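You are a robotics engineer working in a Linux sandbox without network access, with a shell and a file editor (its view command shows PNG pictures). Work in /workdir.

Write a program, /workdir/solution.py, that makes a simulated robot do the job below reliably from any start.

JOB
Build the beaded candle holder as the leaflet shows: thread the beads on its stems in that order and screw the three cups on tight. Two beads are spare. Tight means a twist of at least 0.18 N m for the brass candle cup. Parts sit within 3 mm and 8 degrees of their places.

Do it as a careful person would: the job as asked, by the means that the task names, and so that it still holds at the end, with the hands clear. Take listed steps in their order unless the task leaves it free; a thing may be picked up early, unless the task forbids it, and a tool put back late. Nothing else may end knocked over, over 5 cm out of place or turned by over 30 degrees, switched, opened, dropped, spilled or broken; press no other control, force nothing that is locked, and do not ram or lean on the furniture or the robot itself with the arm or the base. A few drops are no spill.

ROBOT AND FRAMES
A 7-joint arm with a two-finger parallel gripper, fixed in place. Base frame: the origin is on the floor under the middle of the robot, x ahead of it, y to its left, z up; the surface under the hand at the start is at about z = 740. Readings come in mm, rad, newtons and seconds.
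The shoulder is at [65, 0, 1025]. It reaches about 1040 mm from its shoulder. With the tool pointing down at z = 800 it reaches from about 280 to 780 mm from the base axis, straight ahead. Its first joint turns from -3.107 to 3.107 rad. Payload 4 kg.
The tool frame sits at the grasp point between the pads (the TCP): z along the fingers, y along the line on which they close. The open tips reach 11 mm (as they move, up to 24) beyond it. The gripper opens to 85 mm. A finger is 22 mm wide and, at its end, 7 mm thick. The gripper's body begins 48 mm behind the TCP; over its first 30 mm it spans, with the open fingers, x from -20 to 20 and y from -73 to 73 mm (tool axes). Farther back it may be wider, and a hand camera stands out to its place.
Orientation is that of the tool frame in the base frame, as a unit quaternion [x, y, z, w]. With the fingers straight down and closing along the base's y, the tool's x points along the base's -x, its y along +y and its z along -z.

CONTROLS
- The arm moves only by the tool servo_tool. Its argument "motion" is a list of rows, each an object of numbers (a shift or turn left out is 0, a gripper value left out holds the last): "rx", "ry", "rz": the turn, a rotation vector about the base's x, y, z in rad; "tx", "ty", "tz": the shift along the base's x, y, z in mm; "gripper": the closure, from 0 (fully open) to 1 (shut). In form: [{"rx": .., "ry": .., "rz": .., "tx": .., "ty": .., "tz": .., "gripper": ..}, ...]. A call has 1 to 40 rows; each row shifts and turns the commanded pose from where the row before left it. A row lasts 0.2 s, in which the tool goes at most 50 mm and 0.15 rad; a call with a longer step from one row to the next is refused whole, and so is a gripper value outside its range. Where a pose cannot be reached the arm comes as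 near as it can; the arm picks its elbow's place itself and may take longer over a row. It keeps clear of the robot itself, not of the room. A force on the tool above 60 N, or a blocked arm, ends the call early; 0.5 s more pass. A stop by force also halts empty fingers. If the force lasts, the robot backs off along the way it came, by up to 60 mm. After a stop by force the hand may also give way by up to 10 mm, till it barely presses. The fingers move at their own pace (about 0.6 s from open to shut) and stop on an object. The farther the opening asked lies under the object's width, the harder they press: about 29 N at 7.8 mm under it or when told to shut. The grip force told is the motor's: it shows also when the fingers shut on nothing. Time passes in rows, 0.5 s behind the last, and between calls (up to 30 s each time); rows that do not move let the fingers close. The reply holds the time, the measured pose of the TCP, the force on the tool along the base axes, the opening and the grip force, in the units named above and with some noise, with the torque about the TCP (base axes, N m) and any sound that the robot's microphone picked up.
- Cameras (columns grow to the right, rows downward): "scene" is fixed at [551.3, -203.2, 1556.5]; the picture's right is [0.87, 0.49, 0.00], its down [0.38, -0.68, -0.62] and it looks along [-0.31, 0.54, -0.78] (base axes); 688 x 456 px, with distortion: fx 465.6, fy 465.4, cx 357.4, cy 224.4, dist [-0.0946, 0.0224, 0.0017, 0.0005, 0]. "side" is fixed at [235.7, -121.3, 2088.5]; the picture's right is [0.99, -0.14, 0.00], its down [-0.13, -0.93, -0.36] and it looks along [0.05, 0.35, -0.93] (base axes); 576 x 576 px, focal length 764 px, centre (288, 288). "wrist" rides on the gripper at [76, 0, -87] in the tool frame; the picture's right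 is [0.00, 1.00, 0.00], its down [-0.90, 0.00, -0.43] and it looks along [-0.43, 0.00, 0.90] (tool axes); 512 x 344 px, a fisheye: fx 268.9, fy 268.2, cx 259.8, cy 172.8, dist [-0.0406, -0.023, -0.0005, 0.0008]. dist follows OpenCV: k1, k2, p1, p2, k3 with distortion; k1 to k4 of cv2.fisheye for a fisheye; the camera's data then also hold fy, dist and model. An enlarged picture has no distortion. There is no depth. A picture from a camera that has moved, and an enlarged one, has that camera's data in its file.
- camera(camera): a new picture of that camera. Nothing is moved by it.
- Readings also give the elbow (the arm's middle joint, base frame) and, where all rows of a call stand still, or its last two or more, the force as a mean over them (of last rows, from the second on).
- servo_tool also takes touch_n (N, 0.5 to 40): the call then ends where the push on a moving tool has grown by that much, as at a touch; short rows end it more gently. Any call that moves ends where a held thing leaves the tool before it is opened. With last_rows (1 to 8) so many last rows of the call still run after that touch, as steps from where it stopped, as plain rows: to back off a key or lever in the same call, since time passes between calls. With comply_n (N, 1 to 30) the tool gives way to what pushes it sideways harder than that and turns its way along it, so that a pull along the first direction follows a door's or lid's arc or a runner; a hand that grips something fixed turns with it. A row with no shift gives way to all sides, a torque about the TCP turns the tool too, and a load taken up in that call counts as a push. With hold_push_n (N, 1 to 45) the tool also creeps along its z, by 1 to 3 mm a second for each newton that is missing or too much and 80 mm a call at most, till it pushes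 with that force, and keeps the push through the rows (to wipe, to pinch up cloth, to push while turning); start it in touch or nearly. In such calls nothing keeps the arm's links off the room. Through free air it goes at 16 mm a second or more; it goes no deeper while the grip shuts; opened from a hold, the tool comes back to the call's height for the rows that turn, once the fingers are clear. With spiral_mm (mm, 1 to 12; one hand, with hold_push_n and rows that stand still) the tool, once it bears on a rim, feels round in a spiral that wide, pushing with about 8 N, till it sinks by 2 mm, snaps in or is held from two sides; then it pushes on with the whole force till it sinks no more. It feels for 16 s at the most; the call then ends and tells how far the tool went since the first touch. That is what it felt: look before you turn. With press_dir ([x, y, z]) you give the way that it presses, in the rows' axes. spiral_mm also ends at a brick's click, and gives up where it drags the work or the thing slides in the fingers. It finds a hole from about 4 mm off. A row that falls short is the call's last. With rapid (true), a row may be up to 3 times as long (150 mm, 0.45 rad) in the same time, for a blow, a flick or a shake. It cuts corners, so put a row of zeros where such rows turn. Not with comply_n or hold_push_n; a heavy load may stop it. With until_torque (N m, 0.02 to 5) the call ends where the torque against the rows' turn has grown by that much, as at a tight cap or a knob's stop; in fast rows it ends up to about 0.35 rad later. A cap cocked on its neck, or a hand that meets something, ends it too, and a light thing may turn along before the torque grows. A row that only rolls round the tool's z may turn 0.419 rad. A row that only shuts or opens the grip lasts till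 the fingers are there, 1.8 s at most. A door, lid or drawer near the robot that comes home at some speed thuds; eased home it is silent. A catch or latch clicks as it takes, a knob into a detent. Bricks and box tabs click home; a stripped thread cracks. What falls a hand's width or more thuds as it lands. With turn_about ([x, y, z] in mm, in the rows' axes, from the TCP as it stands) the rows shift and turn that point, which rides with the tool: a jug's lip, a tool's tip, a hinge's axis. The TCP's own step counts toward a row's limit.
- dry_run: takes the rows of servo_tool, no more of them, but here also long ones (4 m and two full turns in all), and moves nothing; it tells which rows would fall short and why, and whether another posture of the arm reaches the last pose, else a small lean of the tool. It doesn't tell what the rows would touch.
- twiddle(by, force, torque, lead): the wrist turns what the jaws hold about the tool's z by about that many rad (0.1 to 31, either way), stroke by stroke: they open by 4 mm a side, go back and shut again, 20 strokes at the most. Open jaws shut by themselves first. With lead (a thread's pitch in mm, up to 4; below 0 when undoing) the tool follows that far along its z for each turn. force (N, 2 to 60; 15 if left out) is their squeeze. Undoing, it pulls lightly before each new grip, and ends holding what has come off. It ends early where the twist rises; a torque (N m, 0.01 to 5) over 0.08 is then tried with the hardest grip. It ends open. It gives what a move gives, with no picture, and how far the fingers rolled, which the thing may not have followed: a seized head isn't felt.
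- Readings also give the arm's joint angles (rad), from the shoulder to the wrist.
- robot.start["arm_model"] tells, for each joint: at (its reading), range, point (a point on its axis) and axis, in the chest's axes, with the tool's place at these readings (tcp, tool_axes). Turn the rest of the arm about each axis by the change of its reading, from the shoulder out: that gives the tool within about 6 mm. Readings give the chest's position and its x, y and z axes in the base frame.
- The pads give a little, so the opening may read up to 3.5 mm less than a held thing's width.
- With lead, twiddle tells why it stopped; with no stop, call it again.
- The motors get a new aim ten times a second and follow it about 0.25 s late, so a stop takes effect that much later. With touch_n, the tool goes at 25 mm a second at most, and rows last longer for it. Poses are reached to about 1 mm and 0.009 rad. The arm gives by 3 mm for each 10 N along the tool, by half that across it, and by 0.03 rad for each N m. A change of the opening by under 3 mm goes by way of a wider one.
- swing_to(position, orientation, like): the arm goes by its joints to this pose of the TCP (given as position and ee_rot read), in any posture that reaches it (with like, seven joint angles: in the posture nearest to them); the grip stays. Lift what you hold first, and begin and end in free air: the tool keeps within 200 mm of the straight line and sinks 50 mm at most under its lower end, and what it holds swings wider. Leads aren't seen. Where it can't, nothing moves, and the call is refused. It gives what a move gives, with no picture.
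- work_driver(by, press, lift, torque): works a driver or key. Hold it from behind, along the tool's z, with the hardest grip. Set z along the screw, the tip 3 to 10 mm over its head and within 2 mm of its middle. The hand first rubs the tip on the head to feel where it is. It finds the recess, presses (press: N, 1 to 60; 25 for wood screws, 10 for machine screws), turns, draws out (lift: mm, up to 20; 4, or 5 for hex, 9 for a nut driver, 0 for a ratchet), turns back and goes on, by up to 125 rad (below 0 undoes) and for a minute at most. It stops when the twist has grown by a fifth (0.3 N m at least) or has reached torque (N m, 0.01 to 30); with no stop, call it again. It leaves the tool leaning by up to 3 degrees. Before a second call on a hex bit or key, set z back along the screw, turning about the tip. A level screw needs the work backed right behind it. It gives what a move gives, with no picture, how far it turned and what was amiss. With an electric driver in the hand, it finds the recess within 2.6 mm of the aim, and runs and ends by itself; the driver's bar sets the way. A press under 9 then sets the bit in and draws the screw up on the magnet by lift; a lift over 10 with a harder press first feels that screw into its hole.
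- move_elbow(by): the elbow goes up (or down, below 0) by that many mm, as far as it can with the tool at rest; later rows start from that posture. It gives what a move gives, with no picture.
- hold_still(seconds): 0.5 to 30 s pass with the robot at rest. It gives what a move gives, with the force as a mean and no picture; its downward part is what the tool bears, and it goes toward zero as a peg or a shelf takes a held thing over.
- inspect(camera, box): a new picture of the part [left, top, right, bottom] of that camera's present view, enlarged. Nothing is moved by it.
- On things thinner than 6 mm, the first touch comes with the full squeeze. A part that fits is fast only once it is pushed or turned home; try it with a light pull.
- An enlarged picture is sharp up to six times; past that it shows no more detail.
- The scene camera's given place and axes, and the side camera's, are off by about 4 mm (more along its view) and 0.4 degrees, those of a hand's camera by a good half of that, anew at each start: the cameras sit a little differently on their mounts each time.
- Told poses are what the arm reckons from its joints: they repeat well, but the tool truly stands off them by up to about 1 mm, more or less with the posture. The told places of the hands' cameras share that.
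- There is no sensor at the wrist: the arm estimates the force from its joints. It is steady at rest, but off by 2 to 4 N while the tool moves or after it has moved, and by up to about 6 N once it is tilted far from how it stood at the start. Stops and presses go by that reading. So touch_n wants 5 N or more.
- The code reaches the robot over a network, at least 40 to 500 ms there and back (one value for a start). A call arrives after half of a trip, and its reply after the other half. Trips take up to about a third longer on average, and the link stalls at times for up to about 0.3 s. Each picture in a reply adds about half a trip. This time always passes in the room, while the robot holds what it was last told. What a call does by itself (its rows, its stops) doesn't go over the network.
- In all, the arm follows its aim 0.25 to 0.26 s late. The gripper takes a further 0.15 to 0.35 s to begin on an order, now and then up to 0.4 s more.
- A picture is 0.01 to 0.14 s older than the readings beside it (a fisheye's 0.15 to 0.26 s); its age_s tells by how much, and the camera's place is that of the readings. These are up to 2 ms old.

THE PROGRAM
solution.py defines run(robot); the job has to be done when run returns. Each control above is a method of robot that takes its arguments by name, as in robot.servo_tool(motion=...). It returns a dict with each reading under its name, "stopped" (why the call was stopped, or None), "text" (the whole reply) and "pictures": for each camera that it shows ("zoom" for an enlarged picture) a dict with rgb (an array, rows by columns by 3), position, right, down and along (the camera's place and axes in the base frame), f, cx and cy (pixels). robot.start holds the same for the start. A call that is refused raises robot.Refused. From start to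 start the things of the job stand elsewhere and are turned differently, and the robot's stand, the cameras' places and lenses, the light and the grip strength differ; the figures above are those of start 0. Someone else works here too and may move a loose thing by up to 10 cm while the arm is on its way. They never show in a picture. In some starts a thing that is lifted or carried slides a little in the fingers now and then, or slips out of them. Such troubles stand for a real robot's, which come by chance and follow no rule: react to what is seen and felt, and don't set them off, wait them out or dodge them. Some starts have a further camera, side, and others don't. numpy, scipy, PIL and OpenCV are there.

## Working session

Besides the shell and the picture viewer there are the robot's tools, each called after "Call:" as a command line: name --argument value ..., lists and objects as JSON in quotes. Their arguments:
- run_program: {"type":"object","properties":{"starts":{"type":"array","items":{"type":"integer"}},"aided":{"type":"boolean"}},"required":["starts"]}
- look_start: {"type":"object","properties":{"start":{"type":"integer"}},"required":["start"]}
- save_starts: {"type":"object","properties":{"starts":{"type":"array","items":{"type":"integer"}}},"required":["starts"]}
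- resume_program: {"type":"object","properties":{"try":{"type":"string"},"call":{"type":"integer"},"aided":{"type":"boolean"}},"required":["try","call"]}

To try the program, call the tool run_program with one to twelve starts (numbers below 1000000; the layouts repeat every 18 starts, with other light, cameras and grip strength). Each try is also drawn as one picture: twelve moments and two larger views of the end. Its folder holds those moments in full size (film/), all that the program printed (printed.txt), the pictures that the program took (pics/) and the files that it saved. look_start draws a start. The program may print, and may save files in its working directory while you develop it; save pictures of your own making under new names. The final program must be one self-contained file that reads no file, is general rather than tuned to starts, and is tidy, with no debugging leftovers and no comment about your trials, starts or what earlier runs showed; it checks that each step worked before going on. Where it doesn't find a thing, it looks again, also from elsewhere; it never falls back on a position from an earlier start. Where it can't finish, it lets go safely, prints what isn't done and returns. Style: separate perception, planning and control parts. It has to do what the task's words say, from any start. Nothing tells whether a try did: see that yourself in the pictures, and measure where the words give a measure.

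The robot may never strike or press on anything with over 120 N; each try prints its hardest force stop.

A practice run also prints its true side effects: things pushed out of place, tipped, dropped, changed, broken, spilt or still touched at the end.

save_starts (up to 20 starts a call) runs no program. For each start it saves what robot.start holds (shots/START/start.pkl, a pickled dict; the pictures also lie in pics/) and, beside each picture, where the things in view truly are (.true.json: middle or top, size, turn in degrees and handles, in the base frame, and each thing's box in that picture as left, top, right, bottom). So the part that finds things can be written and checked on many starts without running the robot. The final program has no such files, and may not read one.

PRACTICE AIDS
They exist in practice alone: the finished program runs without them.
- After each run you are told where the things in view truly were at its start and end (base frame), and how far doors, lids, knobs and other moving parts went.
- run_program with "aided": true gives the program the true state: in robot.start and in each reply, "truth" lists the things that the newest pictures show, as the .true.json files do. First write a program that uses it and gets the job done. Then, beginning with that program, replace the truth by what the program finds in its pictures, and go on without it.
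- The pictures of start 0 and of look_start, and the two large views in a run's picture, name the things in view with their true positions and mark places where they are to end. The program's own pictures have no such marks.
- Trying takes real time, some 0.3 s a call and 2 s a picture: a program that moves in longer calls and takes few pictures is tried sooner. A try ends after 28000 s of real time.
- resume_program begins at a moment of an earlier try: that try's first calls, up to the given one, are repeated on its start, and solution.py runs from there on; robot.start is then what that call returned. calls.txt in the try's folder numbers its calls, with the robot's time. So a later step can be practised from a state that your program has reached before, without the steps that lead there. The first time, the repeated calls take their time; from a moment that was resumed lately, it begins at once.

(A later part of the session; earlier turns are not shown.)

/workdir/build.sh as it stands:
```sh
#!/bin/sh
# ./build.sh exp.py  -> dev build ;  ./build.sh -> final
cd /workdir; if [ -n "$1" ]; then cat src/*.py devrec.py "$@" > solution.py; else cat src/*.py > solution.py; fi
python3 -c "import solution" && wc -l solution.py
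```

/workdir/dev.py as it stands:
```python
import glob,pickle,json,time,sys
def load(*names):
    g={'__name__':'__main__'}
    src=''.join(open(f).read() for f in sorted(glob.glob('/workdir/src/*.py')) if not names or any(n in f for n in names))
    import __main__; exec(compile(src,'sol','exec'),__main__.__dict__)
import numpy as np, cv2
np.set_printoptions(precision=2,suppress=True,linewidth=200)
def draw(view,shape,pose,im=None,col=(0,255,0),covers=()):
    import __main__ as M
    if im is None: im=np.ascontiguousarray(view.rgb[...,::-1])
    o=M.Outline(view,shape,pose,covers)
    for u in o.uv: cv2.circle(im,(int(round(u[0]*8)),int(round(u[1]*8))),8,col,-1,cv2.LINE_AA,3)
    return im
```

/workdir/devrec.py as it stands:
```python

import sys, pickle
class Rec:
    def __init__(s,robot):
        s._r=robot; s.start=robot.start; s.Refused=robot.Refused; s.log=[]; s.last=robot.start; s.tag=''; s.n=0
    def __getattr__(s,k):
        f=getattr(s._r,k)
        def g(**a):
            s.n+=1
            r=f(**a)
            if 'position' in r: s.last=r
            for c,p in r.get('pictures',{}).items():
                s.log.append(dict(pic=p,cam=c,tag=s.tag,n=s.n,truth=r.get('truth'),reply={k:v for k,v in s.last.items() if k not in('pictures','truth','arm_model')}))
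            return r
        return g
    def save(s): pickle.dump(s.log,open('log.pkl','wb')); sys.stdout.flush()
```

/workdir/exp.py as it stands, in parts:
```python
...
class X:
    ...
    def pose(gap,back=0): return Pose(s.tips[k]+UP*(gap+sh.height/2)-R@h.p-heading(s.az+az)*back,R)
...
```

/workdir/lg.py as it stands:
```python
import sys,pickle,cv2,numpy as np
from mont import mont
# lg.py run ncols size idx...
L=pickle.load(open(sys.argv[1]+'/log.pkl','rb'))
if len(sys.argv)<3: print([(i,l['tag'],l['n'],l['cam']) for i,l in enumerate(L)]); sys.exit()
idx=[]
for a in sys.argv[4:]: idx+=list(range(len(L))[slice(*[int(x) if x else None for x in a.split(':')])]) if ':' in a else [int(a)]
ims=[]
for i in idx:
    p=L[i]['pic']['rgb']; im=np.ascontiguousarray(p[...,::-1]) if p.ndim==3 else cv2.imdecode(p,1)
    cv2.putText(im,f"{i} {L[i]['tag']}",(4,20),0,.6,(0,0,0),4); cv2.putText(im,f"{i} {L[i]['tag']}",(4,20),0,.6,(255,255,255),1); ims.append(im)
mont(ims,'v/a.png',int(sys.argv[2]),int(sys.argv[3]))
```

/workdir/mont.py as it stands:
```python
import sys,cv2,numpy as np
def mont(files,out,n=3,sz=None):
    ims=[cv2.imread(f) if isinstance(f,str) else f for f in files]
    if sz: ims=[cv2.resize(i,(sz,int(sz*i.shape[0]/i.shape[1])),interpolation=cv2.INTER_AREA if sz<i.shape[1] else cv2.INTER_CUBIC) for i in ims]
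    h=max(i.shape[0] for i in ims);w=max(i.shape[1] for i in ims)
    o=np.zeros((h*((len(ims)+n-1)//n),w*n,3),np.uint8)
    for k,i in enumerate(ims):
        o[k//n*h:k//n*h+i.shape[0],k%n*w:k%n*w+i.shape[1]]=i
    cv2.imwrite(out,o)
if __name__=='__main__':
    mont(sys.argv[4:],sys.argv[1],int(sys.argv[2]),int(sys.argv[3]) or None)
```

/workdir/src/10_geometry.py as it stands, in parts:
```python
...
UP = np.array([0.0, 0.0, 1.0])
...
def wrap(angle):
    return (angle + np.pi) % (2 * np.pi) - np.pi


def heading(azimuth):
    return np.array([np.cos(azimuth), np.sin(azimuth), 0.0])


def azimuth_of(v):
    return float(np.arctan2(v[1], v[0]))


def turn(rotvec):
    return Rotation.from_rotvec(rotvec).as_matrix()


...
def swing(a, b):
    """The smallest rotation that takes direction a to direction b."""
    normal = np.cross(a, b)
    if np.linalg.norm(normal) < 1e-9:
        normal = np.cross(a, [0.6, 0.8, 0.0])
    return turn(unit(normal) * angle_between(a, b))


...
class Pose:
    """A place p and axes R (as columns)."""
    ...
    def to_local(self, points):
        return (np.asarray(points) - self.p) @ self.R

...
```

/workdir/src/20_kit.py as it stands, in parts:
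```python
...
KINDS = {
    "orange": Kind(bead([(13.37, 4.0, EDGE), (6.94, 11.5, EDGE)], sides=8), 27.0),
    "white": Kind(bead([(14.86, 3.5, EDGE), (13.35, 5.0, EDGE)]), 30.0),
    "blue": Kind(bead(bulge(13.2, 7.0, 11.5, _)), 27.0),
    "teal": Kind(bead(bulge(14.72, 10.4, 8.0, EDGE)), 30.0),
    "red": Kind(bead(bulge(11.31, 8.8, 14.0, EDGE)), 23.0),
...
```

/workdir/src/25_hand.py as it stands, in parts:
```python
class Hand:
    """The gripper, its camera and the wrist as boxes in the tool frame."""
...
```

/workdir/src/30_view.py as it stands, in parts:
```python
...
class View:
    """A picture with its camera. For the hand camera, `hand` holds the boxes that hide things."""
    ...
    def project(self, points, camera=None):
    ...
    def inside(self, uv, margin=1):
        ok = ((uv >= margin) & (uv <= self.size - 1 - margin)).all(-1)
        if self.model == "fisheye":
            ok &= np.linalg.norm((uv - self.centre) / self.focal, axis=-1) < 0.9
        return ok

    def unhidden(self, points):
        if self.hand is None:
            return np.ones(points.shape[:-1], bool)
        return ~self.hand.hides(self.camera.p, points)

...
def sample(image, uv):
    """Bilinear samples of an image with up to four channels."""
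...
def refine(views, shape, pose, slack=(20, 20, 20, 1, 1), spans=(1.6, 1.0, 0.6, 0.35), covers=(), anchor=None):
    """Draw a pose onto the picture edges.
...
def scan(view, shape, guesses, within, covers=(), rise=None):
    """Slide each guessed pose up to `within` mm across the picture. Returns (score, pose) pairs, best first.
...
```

Call:
resume_program --try "011_start0" --call 107 --aided true

```text
start 0: the program ran to its end; ended at 456 s after 138 calls; force stops 0; side effects: none; picture: runs/016_start0/film.png
truly, at the start (base frame, mm): orange bicone bead middle [281.0, 344.0, 751.0], turned 22.0 degrees; white disc bead middle [232.0, 678.0, 750.0], turned 116.0 degrees; blue round bead middle [125.0, 379.0, 751.0], turned 150.0 degrees; teal wheel bead middle [-65.0, 660.0, 748.0], turned -27.0 degrees; red barrel bead middle [287.0, 253.0, 754.0], turned -98.0 degrees; black drum bead middle [54.0, 724.0, 755.0], turned 71.0 degrees; white disc bead middle [623.0, 233.0, 745.0], turned 174.0 degrees; red barrel bead middle [138.0, 439.0, 754.0], turned 135.0 degrees; teal wheel bead middle [576.0, 138.0, 748.0], turned 131.0 degrees; orange bicone bead middle [198.0, 396.0, 751.0], turned 176.0 degrees; blue round bead middle [179.0, 700.0, 756.0], turned -155.0 degrees; orange bicone bead middle [468.0, 473.0, 751.0], turned -136.0 degrees; white disc bead middle [386.0, 144.0, 745.0], turned -176.0 degrees; blue round bead middle [448.0, 254.0, 756.0], turned -29.0 degrees; teal wheel bead middle [470.0, 105.0, 748.0], turned -137.0 degrees; red barrel bead middle [246.0, 453.0, 754.0], turned -145.0 degrees
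truly, at the end (base frame, mm): orange bicone bead middle [358.0, 449.0, 781.0], turned 16.0 degrees; white disc bead middle [232.0, 678.0, 750.0], turned 116.0 degrees; blue round bead middle [125.0, 379.0, 751.0], turned 150.0 degrees; teal wheel bead middle [-65.0, 660.0, 748.0], turned -27.0 degrees; red barrel bead middle [358.0, 449.0, 856.0], turned -103.0 degrees; black drum bead middle [54.0, 724.0, 755.0], turned 71.0 degrees; white disc bead middle [623.0, 233.0, 745.0], turned 174.0 degrees; red barrel bead middle [138.0, 439.0, 754.0], turned 135.0 degrees; teal wheel bead middle [358.0, 449.0, 834.0], turned 161.0 degrees; orange bicone bead middle [198.0, 396.0, 751.0], turned 176.0 degrees; blue round bead middle [179.0, 700.0, 756.0], turned -155.0 degrees; orange bicone bead middle [468.0, 473.0, 751.0], turned -136.0 degrees; white disc bead middle [357.0, 448.0, 798.0], turned -152.0 degrees; blue round bead middle [358.0, 449.0, 814.0], turned -12.0 degrees; teal wheel bead middle [470.0, 105.0, 748.0], turned -137.0 degrees; red barrel bead middle [246.0, 453.0, 754.0], turned -145.0 degrees
```

```bash
cd /workdir && cat runs/016_start0/log.txt
```

```text
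scene 16 []
side 16 []
wrist 16 []
  roll -0.3 T 0.03 went -0.004 M -0.09 stopped in row 2: the torque g None 41.6 0.0 []
  roll 0.3 T 0.03 went 0.299 M -0.03 stopped in row 15: the torque  None 41.6 0.1 []
  roll -0.3 T 0.06 went -0.028 M 0.08 stopped in row 3: the torque g None 41.6 0.0 []
  roll 0.3 T 0.06 went 0.066 M -0.03 stopped in row 5: the torque g None 41.6 0.1 []
  roll -0.3 T 0.1 went -0.086 M 0.21 stopped in row 5: the torque g None 41.6 0.0 []
  roll 0.3 T 0.1 went 0.295 M 0.04 stopped in row 15: the torque  None 41.6 0.0 []
  roll -0.3 T 0.2 went -0.298 M 0.05  None 41.6 0.1 []
  roll 0.3 T 0.2 went 0.304 M 0.06  None 41.6 0.0 []
lip
  roll -0.3 T 0.15 went -0.043 M -0.1 stopped in row 4: the torque g None 27.3 29.3 []
  roll -0.3 T 0.2 went -0.044 M 0.07 stopped in row 4: the torque g None 27.3 29.3 []
  roll -0.3 T 0.25 went -0.052 M -0.05 stopped in row 4: the torque g None 27.3 28.6 []
  roll -0.3 T 0.3 went -0.152 M 0.16 stopped in row 9: the torque g None 27.3 28.4 []
  roll -0.3 T 0.35 went -0.127 M 0.16 stopped in row 8: the torque g None 27.3 28.6 []
  roll -0.3 T 0.4 went -0.089 M 0.09 stopped in row 6: the torque g None 27.3 28.9 []
  roll -0.3 T 0.5 went -0.296 M 0.41  None 27.6 29.0 []
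dish
  roll -0.3 T 0.2 went -0.008 M -0.09 stopped in row 3: the torque g None 45.5 28.8 []
  roll -0.3 T 0.25 went -0.008 M -0.13 stopped in row 2: the torque g None 45.8 28.6 []
  roll -0.3 T 0.3 went -0.008 M -0.3 stopped in row 2: the torque g None 45.5 28.4 []
  roll -0.3 T 0.35 went -0.011 M -0.08 stopped in row 3: the torque g None 45.5 28.6 []
  roll -0.3 T 0.4 went -0.011 M -0.25 stopped in row 3: the torque g None 45.1 29.3 []
undo
  roll 0.3 T 0.1 went 0.014 M 0.31 stopped in row 2: the torque g None 45.1 28.4 []
  roll 0.3 T 0.15 went 0.011 M 0.16 stopped in row 2: the torque g None 45.5 28.6 []
  roll 0.3 T 0.2 went 0.014 M 0.03 stopped in row 3: the torque g None 45.5 28.8 []
  roll 0.3 T 0.25 went 0.013 M 0.31 stopped in row 3: the torque g None 45.8 28.4 []
  roll 0.3 T 0.3 went 0.013 M 0.16 stopped in row 3: the torque g None 45.8 28.5 []
  roll 0.3 T 0.35 went 0.007 M 0.2 stopped in row 2: the torque g None 45.5 29.1 []
  roll 0.3 T 0.4 went 0.010 M 0.26 stopped in row 2: the torque g None 45.1 28.8 []
```

```bash
cd /workdir && cat > exp2.py <<'E'
def run(robot):
    sys.stdout=open('log.txt','w');robot=Rec(robot); np.set_printoptions(precision=3,suppress=True)
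    def yaw(r): return Rotation.from_quat(r['ee_rot']).as_euler('xyz')[2]
    def roll(d,T,n=15):
        y=yaw(robot.last); r=robot.servo_tool(motion=[{'rz':d/n}]*n,**({'until_torque':T} if T else {})); print('  roll',d,'T',T,'went %.3f'%wrap(yaw(r)-y),'M',r['moment'][2],[robot.hold_still(seconds=.5)['moment'][2] for _ in range(4)],(r['stopped'] or '')[:30],r.get('heard'),r['opening'],r['grasp_force'])
    def z(): robot.inspect(camera='scene',box=[365,130,465,250])
    print('dish')
    robot.servo_tool(motion=[{'gripper':.3}]); robot.servo_tool(motion=[{'tz':-4}]*3); z()
    robot.servo_tool(motion=[{'gripper':1}])
    print('undo')
    for i in range(7): roll(.1,0,10)
    z()
    for i in range(16): roll(-.1,0,10)
    z()
    for i in range(12): roll(.1,0,10)
    z()
    robot.servo_tool(motion=[{'gripper':.3}])
    robot.save()
E
./build.sh exp2.py
```

```text
667 solution.py
```

Call:
resume_program --try "011_start0" --call 107

```text
start 0: the program ran to its end; ended at 531 s after 183 calls; force stops 0; side effects: none; picture: runs/017_start0/film.png
truly, at the start (base frame, mm): orange bicone bead middle [281.0, 344.0, 751.0], turned 22.0 degrees; white disc bead middle [232.0, 678.0, 750.0], turned 116.0 degrees; blue round bead middle [125.0, 379.0, 751.0], turned 150.0 degrees; teal wheel bead middle [-65.0, 660.0, 748.0], turned -27.0 degrees; red barrel bead middle [287.0, 253.0, 754.0], turned -98.0 degrees; black drum bead middle [54.0, 724.0, 755.0], turned 71.0 degrees; white disc bead middle [623.0, 233.0, 745.0], turned 174.0 degrees; red barrel bead middle [138.0, 439.0, 754.0], turned 135.0 degrees; teal wheel bead middle [576.0, 138.0, 748.0], turned 131.0 degrees; orange bicone bead middle [198.0, 396.0, 751.0], turned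 176.0 degrees; blue round bead middle [179.0, 700.0, 756.0], turned -155.0 degrees; orange bicone bead middle [468.0, 473.0, 751.0], turned -136.0 degrees; white disc bead middle [386.0, 144.0, 745.0], turned -176.0 degrees; blue round bead middle [448.0, 254.0, 756.0], turned -29.0 degrees; teal wheel bead middle [470.0, 105.0, 748.0], turned -137.0 degrees; red barrel bead middle [246.0, 453.0, 754.0], turned -145.0 degrees
truly, at the end (base frame, mm): orange bicone bead middle [357.0, 449.0, 781.0], turned 16.0 degrees; white disc bead middle [232.0, 678.0, 750.0], turned 116.0 degrees; blue round bead middle [125.0, 379.0, 751.0], turned 150.0 degrees; teal wheel bead middle [-65.0, 660.0, 748.0], turned -27.0 degrees; red barrel bead middle [358.0, 449.0, 856.0], turned -102.0 degrees; black drum bead middle [54.0, 724.0, 755.0], turned 71.0 degrees; white disc bead middle [623.0, 233.0, 745.0], turned 174.0 degrees; red barrel bead middle [138.0, 439.0, 754.0], turned 135.0 degrees; teal wheel bead middle [357.0, 449.0, 834.0], turned 162.0 degrees; orange bicone bead middle [198.0, 396.0, 751.0], turned 176.0 degrees; blue round bead middle [179.0, 700.0, 756.0], turned -155.0 degrees; orange bicone bead middle [468.0, 473.0, 751.0], turned -136.0 degrees; white disc bead middle [357.0, 448.0, 798.0], turned -152.0 degrees; blue round bead middle [357.0, 449.0, 814.0], turned -11.0 degrees; teal wheel bead middle [470.0, 105.0, 748.0], turned -137.0 degrees; red barrel bead middle [246.0, 453.0, 754.0], turned -145.0 degrees
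```

```bash
cd /workdir && cat runs/017_start0/log.txt;  python3 lg.py runs/017_start0 4 450 0:
```

```text
dish
undo
  roll 0.1 T 0 went 0.097 M -0.04 [-0.08, 0.03, 0.02, -0.01]  None 45.5 28.3
  roll 0.1 T 0 went 0.096 M -0.03 [0.05, -0.01, 0.06, 0.12]  None 45.5 29.1
  roll 0.1 T 0 went 0.098 M -0.02 [0.01, -0.03, -0.02, -0.08]  None 45.5 28.0
  roll 0.1 T 0 went 0.096 M -0.16 [-0.02, -0.09, -0.1, -0.04]  None 45.5 28.6
  roll 0.1 T 0 went 0.098 M 0.14 [0.17, 0.16, 0.15, 0.14]  None 45.5 28.4
  roll 0.1 T 0 went 0.098 M -0.08 [-0.05, -0.06, -0.04, 0.0]  None 45.5 28.8
  roll 0.1 T 0 went 0.094 M -0.06 [-0.05, 0.03, 0.09, 0.09]  None 45.5 28.4
  roll -0.1 T 0 went -0.095 M 0.18 [0.17, 0.19, 0.16, 0.17]  None 45.1 28.2
  roll -0.1 T 0 went -0.097 M 0.3 [0.25, 0.25, 0.28, 0.34]  None 45.1 28.7
  roll -0.1 T 0 went -0.099 M 0.42 [0.32, 0.28, 0.12, 0.23]  None 45.1 28.4
  roll -0.1 T 0 went -0.098 M 0.16 [0.19, 0.22, 0.22, 0.31]  None 45.1 29.0
  roll -0.1 T 0 went -0.100 M 0.14 [0.14, 0.21, 0.13, 0.05]  None 45.1 28.3
  roll -0.1 T 0 went -0.091 M 0.0 [-0.05, -0.04, 0.0, -0.05]  None 45.1 29.5
  roll -0.1 T 0 went -0.101 M 0.12 [-0.08, 0.1, 0.28, 0.35]  None 45.1 28.8
  roll -0.1 T 0 went -0.086 M 0.12 [0.33, 0.11, 0.03, 0.29]  None 45.1 28.3
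  roll -0.1 T 0 went -0.093 M 0.27 [-0.09, -0.11, 0.02, 0.26]  None 45.1 28.0
  roll -0.1 T 0 went -0.089 M 0.18 [0.03, 0.14, 0.37, 0.27]  None 45.1 28.0
  roll -0.1 T 0 went -0.089 M 0.43 [0.25, 0.31, -0.19, 0.15]  None 44.8 28.2
  roll -0.1 T 0 went -0.089 M 0.31 [0.17, 0.47, 0.2, -0.15]  None 45.1 28.1
  roll -0.1 T 0 went -0.089 M 0.45 [0.12, -0.05, -0.09, 0.16]  None 45.1 28.4
  roll -0.1 T 0 went -0.090 M 0.76 [0.43, 0.05, 0.52, -0.2]  None 45.1 29.4
  roll -0.1 T 0 went -0.084 M 0.73 [0.71, 0.4, 0.21, -0.15]  None 45.5 28.9
  roll -0.1 T 0 went -0.090 M 0.44 [0.26, 0.02, 0.33, 0.17]  None 44.8 27.8
  roll 0.1 T 0 went 0.084 M -0.09 [-0.41, -0.18, 0.16, 0.16]  None 45.1 28.9
  roll 0.1 T 0 went 0.081 M -0.56 [0.04, 0.13, 0.24, 0.13]  None 45.1 28.2
  roll 0.1 T 0 went 0.091 M -0.33 [-0.05, 0.24, -0.01, 0.22]  None 45.1 28.7
  roll 0.1 T 0 went 0.088 M -0.18 [-0.04, -0.07, 0.3, -0.3]  None 45.1 27.9
  roll 0.1 T 0 went 0.092 M -0.58 [0.06, -0.04, -0.25, 0.07]  None 45.1 28.5
  roll 0.1 T 0 went 0.093 M -0.46 [-0.08, 0.12, -0.13, -0.14]  None 45.1 28.4
  roll 0.1 T 0 went 0.098 M -0.06 [0.13, -0.17, -0.2, 0.09]  None 45.1 28.5
  roll 0.1 T 0 went 0.088 M 0.01 [-0.2, 0.01, 0.07, 0.09]  None 45.1 28.7
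  roll 0.1 T 0 went 0.094 M 0.11 [0.09, 0.08, 0.12, 0.01]  None 45.1 28.6
  roll 0.1 T 0 went 0.100 M 0.1 [0.14, 0.09, 0.11, 0.08]  None 45.1 28.8
  roll 0.1 T 0 went 0.093 M -0.21 [-0.19, -0.07, -0.06, 0.0]  None 45.1 28.6
  roll 0.1 T 0 went 0.096 M 0.0 [-0.01, 0.0, 0.08, 0.07]  None 45.1 28.9
```

View /workdir/v/a.png

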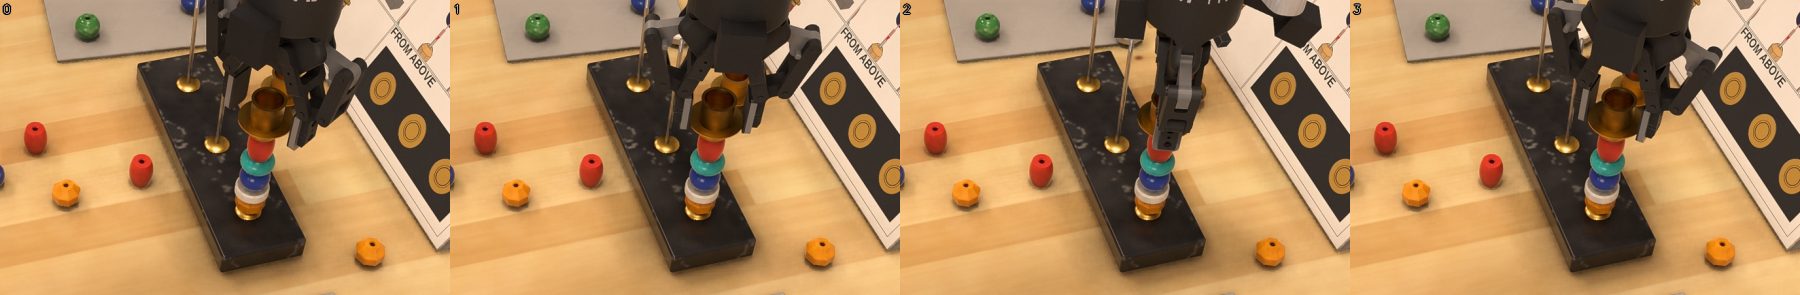

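```bash
cd /workdir && cat > exp2.py <<'E'
def run(robot):
    robot=Rec(robot)
    def z(): robot.inspect(camera='wrist',box=[220,190,306,276])
    def roll(d,n):
        for i in range(n): robot.servo_tool(motion=[{'rz':d/4}]*4); z()
    robot.tag='lip+'; robot.servo_tool(motion=[{'gripper':1}]); z(); roll(-.04,14)
    robot.tag='lip-'; roll(.04,10); robot.tag='lip+2'; roll(-.04,10)
    robot.servo_tool(motion=[{'gripper':.3}]); robot.servo_tool(motion=[{'tz':-4}]*3)
    def z(): robot.inspect(camera='wrist',box=[216,198,310,292])
    robot.servo_tool(motion=[{'gripper':1}]); robot.tag='dish-'; z(); roll(.04,14)
    robot.tag='dish+'; roll(-.04,30)
    robot.servo_tool(motion=[{'gripper':.3}])
    robot.save()
E
./build.sh exp2.py
```

```text
662 solution.py
```

Call:
resume_program --try "011_start0" --call 107

```text
start 0: the program ran to its end; ended at 410 s after 163 calls; force stops 0; side effects: none; picture: runs/018_start0/film.png
truly, at the start (base frame, mm): orange bicone bead middle [281.0, 344.0, 751.0], turned 22.0 degrees; white disc bead middle [232.0, 678.0, 750.0], turned 116.0 degrees; blue round bead middle [125.0, 379.0, 751.0], turned 150.0 degrees; teal wheel bead middle [-65.0, 660.0, 748.0], turned -27.0 degrees; red barrel bead middle [287.0, 253.0, 754.0], turned -98.0 degrees; black drum bead middle [54.0, 724.0, 755.0], turned 71.0 degrees; white disc bead middle [623.0, 233.0, 745.0], turned 174.0 degrees; red barrel bead middle [138.0, 439.0, 754.0], turned 135.0 degrees; teal wheel bead middle [576.0, 138.0, 748.0], turned 131.0 degrees; orange bicone bead middle [198.0, 396.0, 751.0], turned 176.0 degrees; blue round bead middle [179.0, 700.0, 756.0], turned -155.0 degrees; orange bicone bead middle [468.0, 473.0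, 751.0], turned -136.0 degrees; white disc bead middle [386.0, 144.0, 745.0], turned -176.0 degrees; blue round bead middle [448.0, 254.0, 756.0], turned -29.0 degrees; teal wheel bead middle [470.0, 105.0, 748.0], turned -137.0 degrees; red barrel bead middle [246.0, 453.0, 754.0], turned -145.0 degrees
truly, at the end (base frame, mm): orange bicone bead middle [357.0, 449.0, 781.0], turned 15.0 degrees; white disc bead middle [232.0, 678.0, 750.0], turned 116.0 degrees; blue round bead middle [125.0, 379.0, 751.0], turned 150.0 degrees; teal wheel bead middle [-65.0, 660.0, 748.0], turned -27.0 degrees; red barrel bead middle [357.0, 449.0, 856.0], turned -106.0 degrees; black drum bead middle [54.0, 724.0, 755.0], turned 71.0 degrees; white disc bead middle [623.0, 233.0, 745.0], turned 174.0 degrees; red barrel bead middle [138.0, 439.0, 754.0], turned 135.0 degrees; teal wheel bead middle [357.0, 449.0, 834.0], turned 159.0 degrees; orange bicone bead middle [198.0, 396.0, 751.0], turned 176.0 degrees; blue round bead middle [179.0, 700.0, 756.0], turned -155.0 degrees; orange bicone bead middle [468.0, 473.0, 751.0], turned -136.0 degrees; white disc bead middle [357.0, 448.0, 798.0], turned -154.0 degrees; blue round bead middle [357.0, 449.0, 814.0], turned -14.0 degrees; teal wheel bead middle [470.0, 105.0, 748.0], turned -137.0 degrees; red barrel bead middle [246.0, 453.0, 754.0], turned -145.0 degrees
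```

```bash
cd /workdir && python3 lg.py runs/018_start0 3 600 0 14 40
```

```text
(no output)
```

View /workdir/v/a.png

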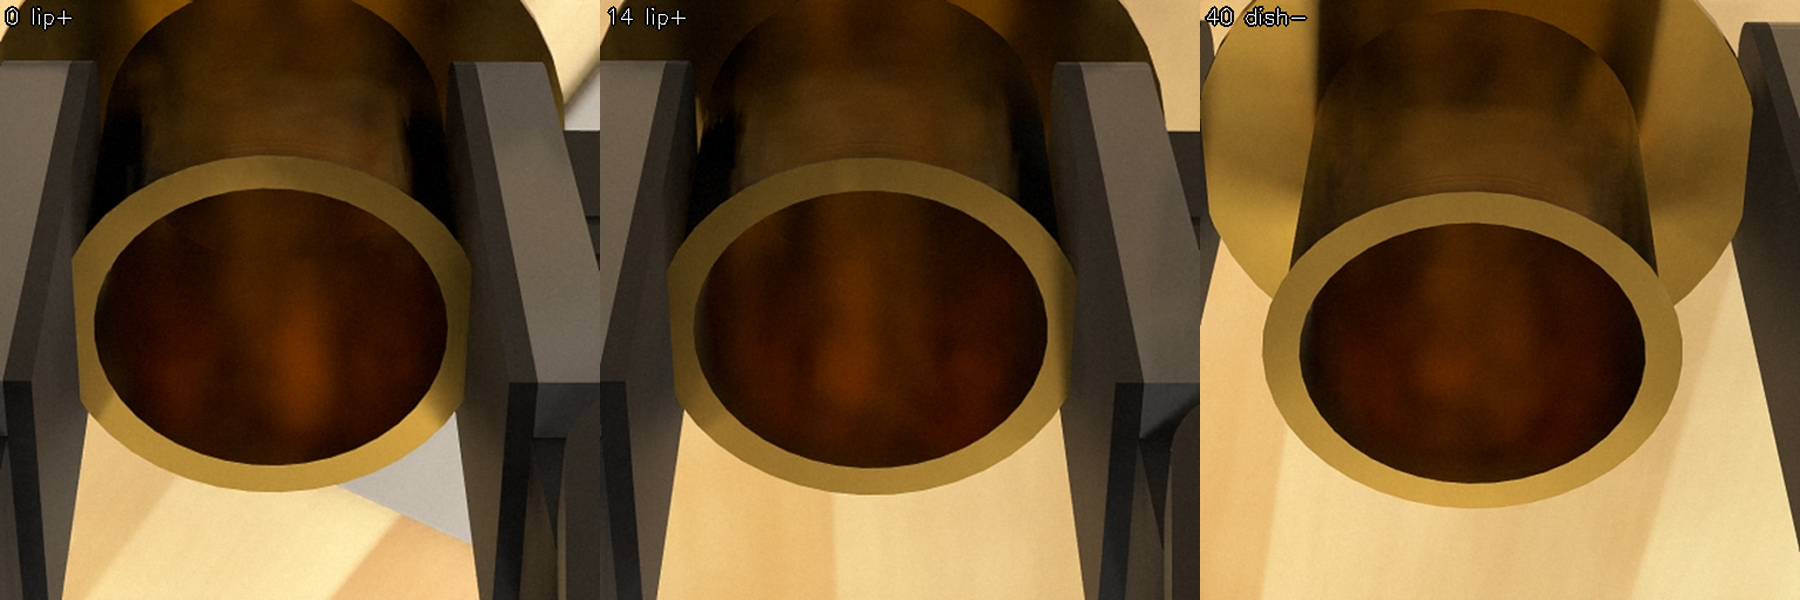

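```bash
cd /workdir && cat > facet.py <<'E'
from dev import *; load()
def phase(v,pose,N=None):
    a=np.arange(720)*2*np.pi/720; rs=np.linspace(11.0,12.6,33)
    P=pose.p+np.stack([np.outer(np.cos(a),rs),np.outer(np.sin(a),rs),np.full((720,33),19.)],-1)@swing(UP,pose.axis).T
    g=sample(cv2.GaussianBlur(v.rgb[...,1].astype(np.float32),(0,0),.8),v.project(P)); d=np.maximum(np.diff(g,axis=1),0)**2
    r=(d*(rs[1:]+rs[:-1])/2).sum(1)/d.sum(1); F=np.fft.rfft(r)/360
    if N is None: return 16+np.abs(F[16:90]).argmax()
    return -np.angle(F[N])/N, abs(F[N])
if __name__=='__main__':
  L=pickle.load(open(sys.argv[1]+'/log.pkl','rb')); sh=KINDS['cup'].shape; P=Pose(np.array([357.5,449,889.])); last=None; cum=0; y0=None
  for i,l in enumerate(L):
    r=l['reply']; T=Pose(np.array(r['position']),Rotation.from_quat(r['ee_rot']).as_matrix()); v=View(l['pic'],None,Hand(T,r['opening']))
    f=refine([v],sh,scan(v,sh,[P],4)[0][1])
    if i==0: N=phase(v,f.pose); print('N',N)
    ph,amp=phase(v,f.pose,N); y=azimuth_of(v.told.R[:,0]); y0=y if y0 is None else y0
    if last is not None: cum+=wrap((ph-last)*N)/N
    last=ph
    print(l['tag'],'hand %.3f cup %.3f amp %.3f M %.2f z %.2f'%(-wrap(y-y0),-cum,amp,r['moment'][2],f.pose.p[2]))
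E
python3 facet.py runs/018_start0
```

```text
N 40
lip+ hand -0.000 cup 0.000 amp 0.014 M 0.13 z 888.87
lip+ hand 0.026 cup 0.015 amp 0.014 M 0.21 z 888.65
lip+ hand 0.069 cup 0.052 amp 0.015 M 0.11 z 888.95
lip+ hand 0.105 cup 0.085 amp 0.014 M 0.33 z 888.78
lip+ hand 0.150 cup 0.127 amp 0.014 M 0.27 z 888.64
lip+ hand 0.185 cup 0.159 amp 0.014 M 0.45 z 888.80
lip+ hand 0.225 cup 0.189 amp 0.014 M 0.36 z 888.67
lip+ hand 0.264 cup 0.223 amp 0.013 M 0.34 z 888.59
lip+ hand 0.307 cup 0.261 amp 0.013 M 0.57 z 888.84
lip+ hand 0.345 cup 0.293 amp 0.014 M 0.38 z 888.81
lip+ hand 0.384 cup 0.303 amp 0.013 M 0.39 z 888.80
lip+ hand 0.429 cup 0.310 amp 0.014 M 0.42 z 888.82
lip+ hand 0.466 cup 0.317 amp 0.014 M 0.35 z 888.88
lip+ hand 0.510 cup 0.324 amp 0.013 M 0.26 z 888.57
lip+ hand 0.547 cup 0.326 amp 0.013 M 0.06 z 888.66
lip- hand 0.518 cup 0.319 amp 0.013 M -0.20 z 888.56
lip- hand 0.480 cup 0.323 amp 0.015 M -0.07 z 888.82
lip- hand 0.433 cup 0.320 amp 0.014 M 0.01 z 888.93
lip- hand 0.397 cup 0.320 amp 0.013 M 0.25 z 888.71
lip- hand 0.364 cup 0.320 amp 0.013 M -0.09 z 888.75
lip- hand 0.325 cup 0.316 amp 0.014 M -0.21 z 888.78
lip- hand 0.284 cup 0.307 amp 0.014 M -0.09 z 888.76
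lip- hand 0.251 cup 0.290 amp 0.015 M -0.16 z 888.62
lip- hand 0.203 cup 0.246 amp 0.015 M -0.26 z 888.66
lip- hand 0.166 cup 0.212 amp 0.014 M -0.39 z 888.60
lip+2 hand 0.195 cup 0.214 amp 0.015 M 0.28 z 888.43
lip+2 hand 0.229 cup 0.220 amp 0.014 M 0.16 z 888.49
lip+2 hand 0.263 cup 0.230 amp 0.013 M 0.29 z 888.86
lip+2 hand 0.308 cup 0.253 amp 0.014 M 0.20 z 888.60
lip+2 hand 0.347 cup 0.263 amp 0.013 M 0.40 z 888.63
lip+2 hand 0.383 cup 0.268 amp 0.014 M 0.21 z 888.87
lip+2 hand 0.426 cup 0.276 amp 0.014 M 0.15 z 888.89
lip+2 hand 0.471 cup 0.283 amp 0.013 M 0.01 z 888.97
lip+2 hand 0.507 cup 0.287 amp 0.014 M 0.16 z 888.68
lip+2 hand 0.549 cup 0.290 amp 0.012 M 0.33 z 888.71
dish- hand 0.559 cup 0.290 amp 0.015 M -0.02 z 888.84
dish- hand 0.527 cup 0.263 amp 0.014 M -0.27 z 888.73
dish- hand 0.482 cup 0.223 amp 0.014 M -0.25 z 888.62
dish- hand 0.444 cup 0.189 amp 0.014 M -0.16 z 888.75
dish- hand 0.402 cup 0.151 amp 0.014 M 0.05 z 888.86
dish- hand 0.363 cup 0.115 amp 0.015 M 0.12 z 888.71
dish- hand 0.323 cup 0.078 amp 0.014 M 0.10 z 888.55
dish- hand 0.282 cup 0.040 amp 0.014 M 0.34 z 888.90
dish- hand 0.240 cup -0.001 amp 0.014 M -0.38 z 888.66
dish- hand 0.201 cup -0.038 amp 0.014 M 0.22 z 888.72
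dish- hand 0.159 cup -0.078 amp 0.014 M -0.13 z 888.76
dish- hand 0.121 cup -0.115 amp 0.014 M -0.28 z 888.79
dish- hand 0.080 cup -0.156 amp 0.014 M 0.25 z 889.07
dish- hand 0.038 cup -0.197 amp 0.014 M -0.05 z 888.70
dish- hand 0.001 cup -0.233 amp 0.015 M 0.36 z 888.65
dish+ hand 0.034 cup -0.201 amp 0.014 M 0.35 z 888.69
dish+ hand 0.073 cup -0.162 amp 0.015 M 0.32 z 888.70
dish+ hand 0.112 cup -0.124 amp 0.015 M 0.21 z 888.71
dish+ hand 0.152 cup -0.083 amp 0.015 M 0.21 z 888.86
dish+ hand 0.192 cup -0.043 amp 0.014 M 0.35 z 888.66
dish+ hand 0.229 cup -0.009 amp 0.014 M 0.28 z 888.70
dish+ hand 0.272 cup 0.033 amp 0.014 M -0.11 z 888.70
dish+ hand 0.307 cup 0.066 amp 0.014 M -0.16 z 888.78
dish+ hand 0.347 cup 0.103 amp 0.014 M 0.19 z 888.55
dish+ hand 0.384 cup 0.137 amp 0.014 M 0.37 z 888.78
dish+ hand 0.429 cup 0.178 amp 0.014 M 0.30 z 888.81
dish+ hand 0.468 cup 0.211 amp 0.014 M 0.50 z 888.49
dish+ hand 0.505 cup 0.246 amp 0.014 M 0.28 z 888.76
dish+ hand 0.543 cup 0.276 amp 0.014 M 0.47 z 888.58
dish+ hand 0.583 cup 0.301 amp 0.014 M 0.59 z 888.58
dish+ hand 0.622 cup 0.320 amp 0.014 M 0.51 z 888.69
dish+ hand 0.664 cup 0.330 amp 0.014 M 0.36 z 888.87
dish+ hand 0.703 cup 0.339 amp 0.014 M 0.23 z 888.52
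dish+ hand 0.754 cup 0.347 amp 0.014 M 0.25 z 888.45
dish+ hand 0.786 cup 0.352 amp 0.014 M 0.36 z 888.58
dish+ hand 0.821 cup 0.360 amp 0.014 M 0.34 z 888.76
dish+ hand 0.857 cup 0.383 amp 0.014 M 0.47 z 888.68
dish+ hand 0.903 cup 0.419 amp 0.013 M 0.45 z 888.54
dish+ hand 0.940 cup 0.448 amp 0.014 M 0.58 z 888.61
dish+ hand 0.981 cup 0.481 amp 0.014 M 0.72 z 888.57
dish+ hand 1.018 cup 0.510 amp 0.014 M 0.72 z 888.92
dish+ hand 1.054 cup 0.540 amp 0.014 M 0.62 z 888.82
dish+ hand 1.099 cup 0.577 amp 0.014 M 0.61 z 888.61
dish+ hand 1.132 cup 0.599 amp 0.014 M 0.62 z 888.67
dish+ hand 1.180 cup 0.614 amp 0.015 M 0.43 z 888.80
```

```bash
cd /workdir
cp exp.py exp_thread.py
cat > src/35_fixtures.py <<'E'


def grid(xs, ys):
    return np.stack(np.meshgrid(xs, ys), -1)


def on_plane(cells, height):
    return np.concatenate([cells, np.full(cells.shape[:-1] + (1,), height)], -1)


def log_colours(view, points):
    """Logarithms of red, green and blue at the points, and whether the view shows each point."""
    uv = view.project(points)
    shown = view.inside(uv) & (view.camera.to_local(points)[..., 2] > 20)
    return np.log(sample(view.rgb, uv).astype(np.float32) + 10), shown


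def holder_scores(view, cells):
    """For each turn and each cell: how much the view looks there like the holder's foot. NaN where unseen."""
    points = on_plane(cells, TABLE + Holder.FOOT[2] - 3)
    colours, shown = log_colours(view, points)
    shown[shown] = view.unhidden(points[shown], margin=8)
    light = colours[..., :2].mean(-1)
    level = np.percentile(light[shown], 80) if shown.any() else 0.0
    dark = (np.clip((level - light - 0.45) / 0.4, 0, 1) * shown).astype(np.float32)
    wood = (np.clip((colours[..., 0] - colours[..., 2] - 0.15) / 0.15, 0, 1) * shown * (1 - dark)).astype(np.float32)
    step = cells[0, 1, 0] - cells[0, 0, 0]
    offsets = grid(*[np.arange(-int(160 / step), int(160 / step) + 1) * step] * 2)
    scores = []
    for angle in Holder.TURNS:
        along, across = np.abs(np.moveaxis(offsets @ turn(angle * UP)[:2, :2], -1, 0))
        beyond = np.maximum(along - Holder.FOOT[0] / 2, across - Holder.FOOT[1] / 2)
        collar = np.hypot(np.minimum(along, np.abs(along - Holder.PITCH)), across)
        top, around, brass = (mask.astype(np.float32) / mask.sum() for mask in
                              ((beyond < -3) & (collar > 15), (beyond > 6) & (beyond < 28), collar < 8))
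        score = cv2.filter2D(dark, -1, top - 0.8 * around) * 0.7 + cv2.filter2D(wood, -1, 0.2 * around + 0.1 * brass)
        scores.append(np.where(cv2.filter2D(shown.astype(np.float32), -1, top + around) > 1.6, score, np.nan))
    return np.array(scores, np.float32)
E
cat >> src/20_kit.py <<'E'

TABLE = 740.0


class Holder:
    FOOT = (240.0, 75.0, 20.0)
    PITCH = 85.0
    TURNS = np.arange(30) * np.pi / 30
E
sed -i 's/    def unhidden(self, points):/    def unhidden(self, points, margin=0.7):/; s/return ~self.hand.hides(self.camera.p, points)/return ~self.hand.hides(self.camera.p, points, margin)/' src/30_view.py
cat > t5.py <<'E'
from dev import *; load()
cells=grid(np.arange(-900,900,6.),np.arange(-900,900,6.))
out={}
for i in range(18):
    s=pickle.load(open(f'shots/{i}/start.pkl','rb')); t=time.time(); o=[]
    T=Pose(np.array(s['position']),Rotation.from_quat(s['ee_rot']).as_matrix())
    for c in ('scene','side','wrist'):
        v=View(s['pictures'][c],None,Hand(T,85) if c=='wrist' else None)
        S=np.nan_to_num(holder_scores(v,cells)); k,r,cc=np.unravel_index(S.argmax(),S.shape)
        M=S.max(0); M[np.linalg.norm(cells-cells[r,cc],axis=-1)<120]=0
        o.append(f"{c} {cells[r,cc]} {k*6:3d} {S.max():.2f}/{M.max():.2f}")
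        if c=='scene': out[i]=(cells[r,cc],k*np.pi/30)
    print(i,*o,round(time.time()-t,1))
pickle.dump(out,open('base.pkl','wb'))
E
python3 t5.py
```

```text
0 scene [294. 504.] 132 0.87/0.62 side [300. 510.] 138 0.89/0.51 wrist [ 30. 216.]   0 0.46/0.44 1.7
1 scene [366. 444.] 132 0.82/0.54 side [366. 438.] 138 0.91/0.52 wrist [342. 456.] 132 0.65/0.50 1.7
2 scene [564. 198.]  90 0.88/0.69 side [570. 198.]  90 0.91/0.59 wrist [570. 204.]  90 0.75/0.48 1.7
3 scene [570. 354.]  90 0.91/0.56 side [576. 354.]  90 0.95/0.54 wrist [150. 204.]  72 0.54/0.45 1.7
4 scene [438. 510.] 138 0.89/0.60 side [438. 504.] 132 0.90/0.55 wrist [498. 456.] 138 0.64/0.50 1.6
5 scene [366. 432.] 138 0.83/0.52 side [372. 426.] 132 0.66/0.54 wrist [306. 480.] 144 0.51/0.47 1.6
6 scene [576. 138.]  90 0.90/0.63 side [582. 144.]  90 0.89/0.57 wrist [570. 150.]  90 0.93/0.44 1.6
7 scene [414. 540.] 138 0.86/0.69 side [402. 546.] 132 0.93/0.58 wrist [402. 540.] 132 0.86/0.51 1.5
8 scene [378. 504.] 138 0.82/0.58 side [372. 510.] 132 0.85/0.59 wrist [366. 510.] 132 0.81/0.52 1.8
9 scene [366. 498.] 132 0.81/0.55 side [366. 504.] 138 0.91/0.51 wrist [408. 462.] 132 0.65/0.49 1.7
10 scene [372. 504.] 132 0.78/0.55 side [366. 516.] 138 0.93/0.58 wrist [ 24. 216.]   6 0.47/0.42 1.7
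11 scene [372. 438.] 132 0.85/0.59 side [-240.  114.]  18 0.63/0.57 wrist [342. 456.] 132 0.63/0.48 1.7
12 scene [384. 426.] 138 0.84/0.54 side [-138.  132.]  30 0.53/0.49 wrist [366. 444.] 132 0.85/0.58 1.7
13 scene [384. 474.] 138 0.90/0.56 side [402. 480.] 138 0.90/0.50 wrist [378. 432.] 168 0.46/0.45 1.7
14 scene [294. 516.] 138 0.89/0.55 side [294. 510.] 132 0.87/0.56 wrist [474. -54.] 132 0.53/0.47 1.7
15 scene [378. 432.] 138 0.87/0.52 side [366. 438.] 138 0.88/0.54 wrist [354. 432.] 144 0.62/0.46 1.8
16 scene [372. 426.] 132 0.71/0.56 side [366. 438.] 138 0.91/0.51 wrist [474. 402.]  18 0.50/0.47 1.7
17 scene [324. 480.] 132 0.73/0.58 side [342. 474.] 132 0.62/0.62 wrist [336. 474.] 132 0.92/0.60 1.7
```

```bash
cd /workdir && cat > t6.py <<'E'
from dev import *; load()
from mont import mont
B=pickle.load(open('base.pkl','rb'))
def board(q):
    x,y,az,w,h,lean,z0=q; out=heading(az); side=np.cross(out,UP); up=UP*np.cos(lean)+out*np.sin(lean)
    return lambda a,b: np.array([x,y,TABLE+z0])+np.multiply.outer(a,side)+np.multiply.outer(b,up)
def score(q,V,d):
    f=board(q); w,h=q[3:5]; t=np.linspace(-1,1,24)*.95; o=np.ones(24)
    def ring(e): return np.vstack([f(t*w/2,o*-e),f(t*w/2,o*(h+e)),f(o*(w/2+e),(t+1)*h/2),f(-o*(w/2+e),(t+1)*h/2)])
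    s=0
    for v in V:
        a,ok=log_colours(v,np.array([ring(-d*k) for k in (.3,1)])); b,ok2=log_colours(v,np.array([ring(d*k) for k in (.3,1)]))
        s+=(np.clip(a[...,2]-b[...,2],-.3,.3)*(ok&ok2)).sum()
    return s
ims=[]
for i in (3,4,6,16):
    s=pickle.load(open(f'shots/{i}/start.pkl','rb')); V=[View(s['pictures'][c]) for c in ('scene','side')]
    V+=[View(l['pic']) for l in pickle.load(open(f'runs/007_start{i}/log.pkl','rb'))]
    c,yaw=B[i]; az=yaw-np.pi/2; best=[]
    for d in range(110,200,15):
      for a in range(-60,61,20):
        for r in (-.15,0,.15):
          q=np.r_[c+heading(az)[:2]*d+heading(yaw)[:2]*a,az+r,400,300,.35,0]; best.append((score(q,V,25),q))
    q=max(best,key=lambda b:b[0])[1]
    for d in (25,14,8,5):
        q=minimize(lambda q:-score(q,V,d)+.01*q[6]**2,q,method='Nelder-Mead',options=dict(maxfev=500,initial_simplex=np.vstack([q,q+np.diag([1,1,.005,1.5,1.5,.005,.3])*d*.7]))).x
    print(i,q,'lean',np.degrees(q[5]),'rel',(q[:2]-c)@heading(az)[:2],(q[:2]-c)@heading(yaw)[:2],np.degrees(q[2]-az))
    for v in (V[0],V[4]):
        im=np.ascontiguousarray(v.rgb[...,::-1]); f=board(q); t=np.linspace(0,1,30); w,h=q[3:5]
        for P in np.vstack([f((t-.5)*w,0*t),f((t-.5)*w,h+0*t),f(0*t+w/2,h*t),f(0*t-w/2,h*t)]): cv2.circle(im,tuple(int(x) for x in v.project(P)),1,(0,0,255),-1)
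        ims.append(im)
mont(ims,'v/a.png',4,500)
E
time python3 t6.py
```

```text
3 [745.73 278.14   0.07 421.89 300.48   0.53   8.97] lean 30.125061027531423 rel 175.7298794033575 -75.86206888550834 4.053170564143311
4 [588.45 599.68   0.86 416.32 297.81   0.37   2.91] lean 21.39229747326392 rel 167.32020057156532 -51.80006655360006 1.3568368627324419
6 [727.28 134.48  -0.18 382.7  316.82   0.4    2.2 ] lean 22.868280761451004 rel 151.28292617371972 -3.5236740197303926 -10.308978030973902
16 [527.22 539.1    0.76 431.77 301.98   0.36  -9.28] lean 20.40295171492136 rel 191.02909978839168 -19.814627013321786 1.5421697849407507
real	0m15.020s
user	0m15.052s
sys	0m0.064s
```

View /workdir/v/a.png

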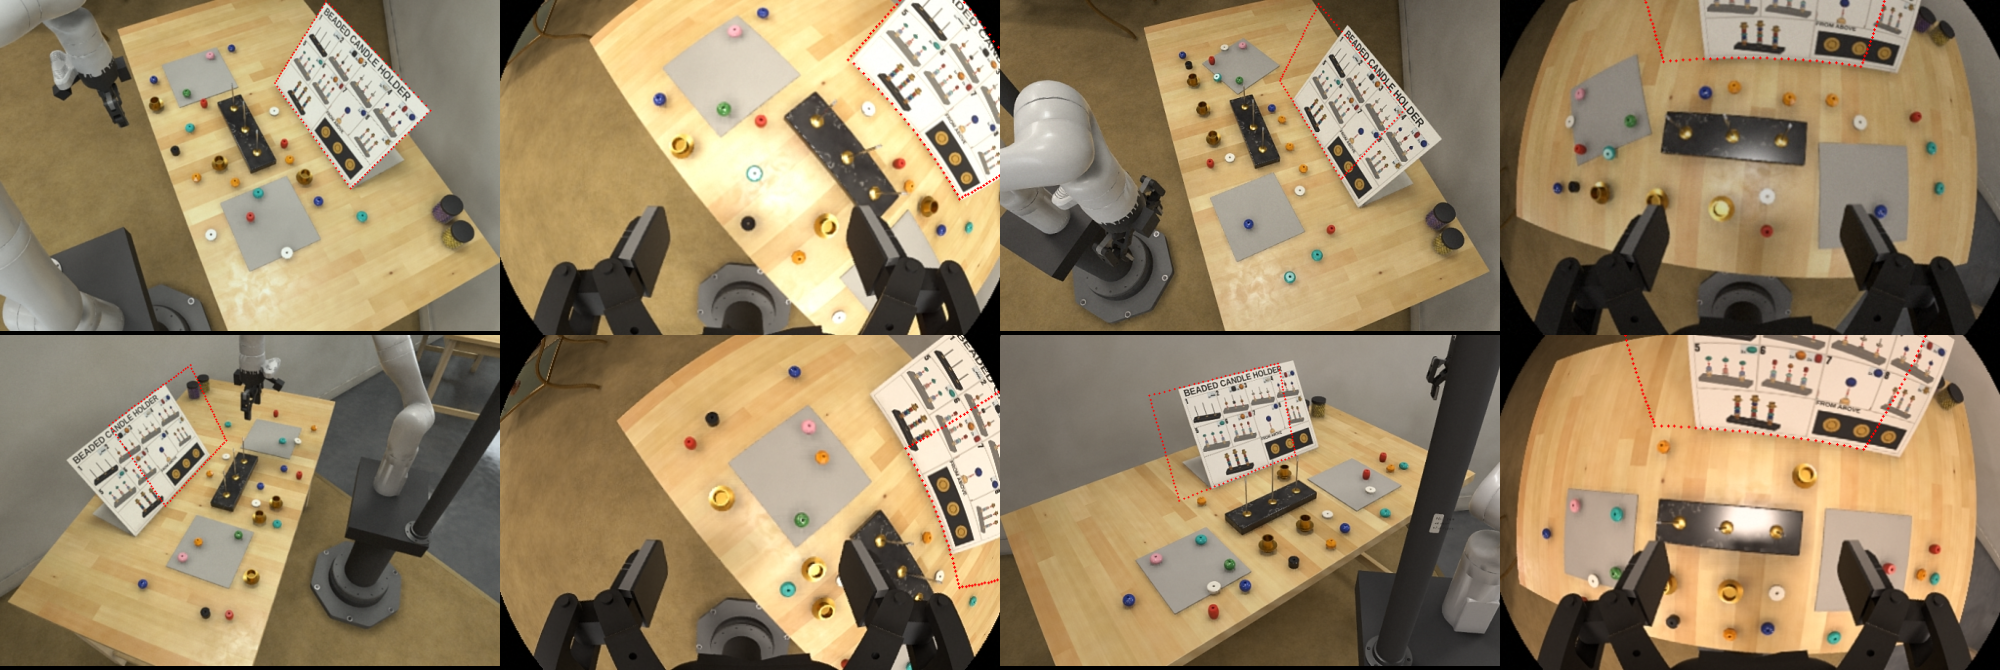

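```bash
cd /workdir && cat > t7.py <<'E'
exec(open('t6.py').read().split('ims=[]')[0])
ims=[]
for i in (3,4,6,16):
    s=pickle.load(open(f'shots/{i}/start.pkl','rb')); V=[View(s['pictures'][c]) for c in ('scene','side')]
    V+=[View(l['pic']) for l in pickle.load(open(f'runs/007_start{i}/log.pkl','rb'))]
    c,yaw=B[i]; az=yaw-np.pi/2; best=[]
    for d in range(130,220,15):
      for a in range(-160,1,20):
        for r in (-.15,0,.15):
          q=np.r_[c+heading(az)[:2]*d+heading(yaw)[:2]*a,az+r,420,300,.52,5]; best.append((score(q,V,25),q))
    q=max(best,key=lambda b:b[0])[1]
    for d in (25,14,8,5):
        q=minimize(lambda q:-score(q,V,d),q,method='Nelder-Mead',options=dict(maxfev=500,initial_simplex=np.vstack([q,q+np.diag([1,1,.005,1.5,1.5,.005,.3])*d*.7]))).x
    print(i,q,'lean',np.degrees(q[5]),'rel',(q[:2]-c)@heading(az)[:2],(q[:2]-c)@heading(yaw)[:2],np.degrees(q[2]-az))
    g=grid(np.arange(-250,250.),np.arange(350,-50,-1.)); P=board(q)(g[...,0],g[...,1])
    ims.append(sample(V[0].rgb,V[0].project(P))[...,::-1])
mont(ims,'v/a.png',4)
E
time python3 t7.py
```

```text
3 [746.03 278.26   0.07 421.78 300.84   0.52   8.18] lean 29.916822663898685 rel 176.03472901131707 -75.7390931177992 4.008671619816834
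4 [657.79 538.2    0.86 421.53 297.32   0.55   5.2 ] lean 31.55744437190627 rel 168.02806548501752 -144.46308407569867 1.1979326437486872
6 [785.82  67.    -0.14 449.41 263.69   0.5    8.95] lean 28.365966726490615 rel 209.81574937418182 -71.00217637588781 -7.789466377966404
16 [582.72 470.28   0.76 421.27 245.99   0.59   7.34] lean 33.73664793739811 rel 186.22895456593795 -108.0920609983973 1.5835552363733998
real	0m11.352s
user	0m11.412s
sys	0m0.088s
```

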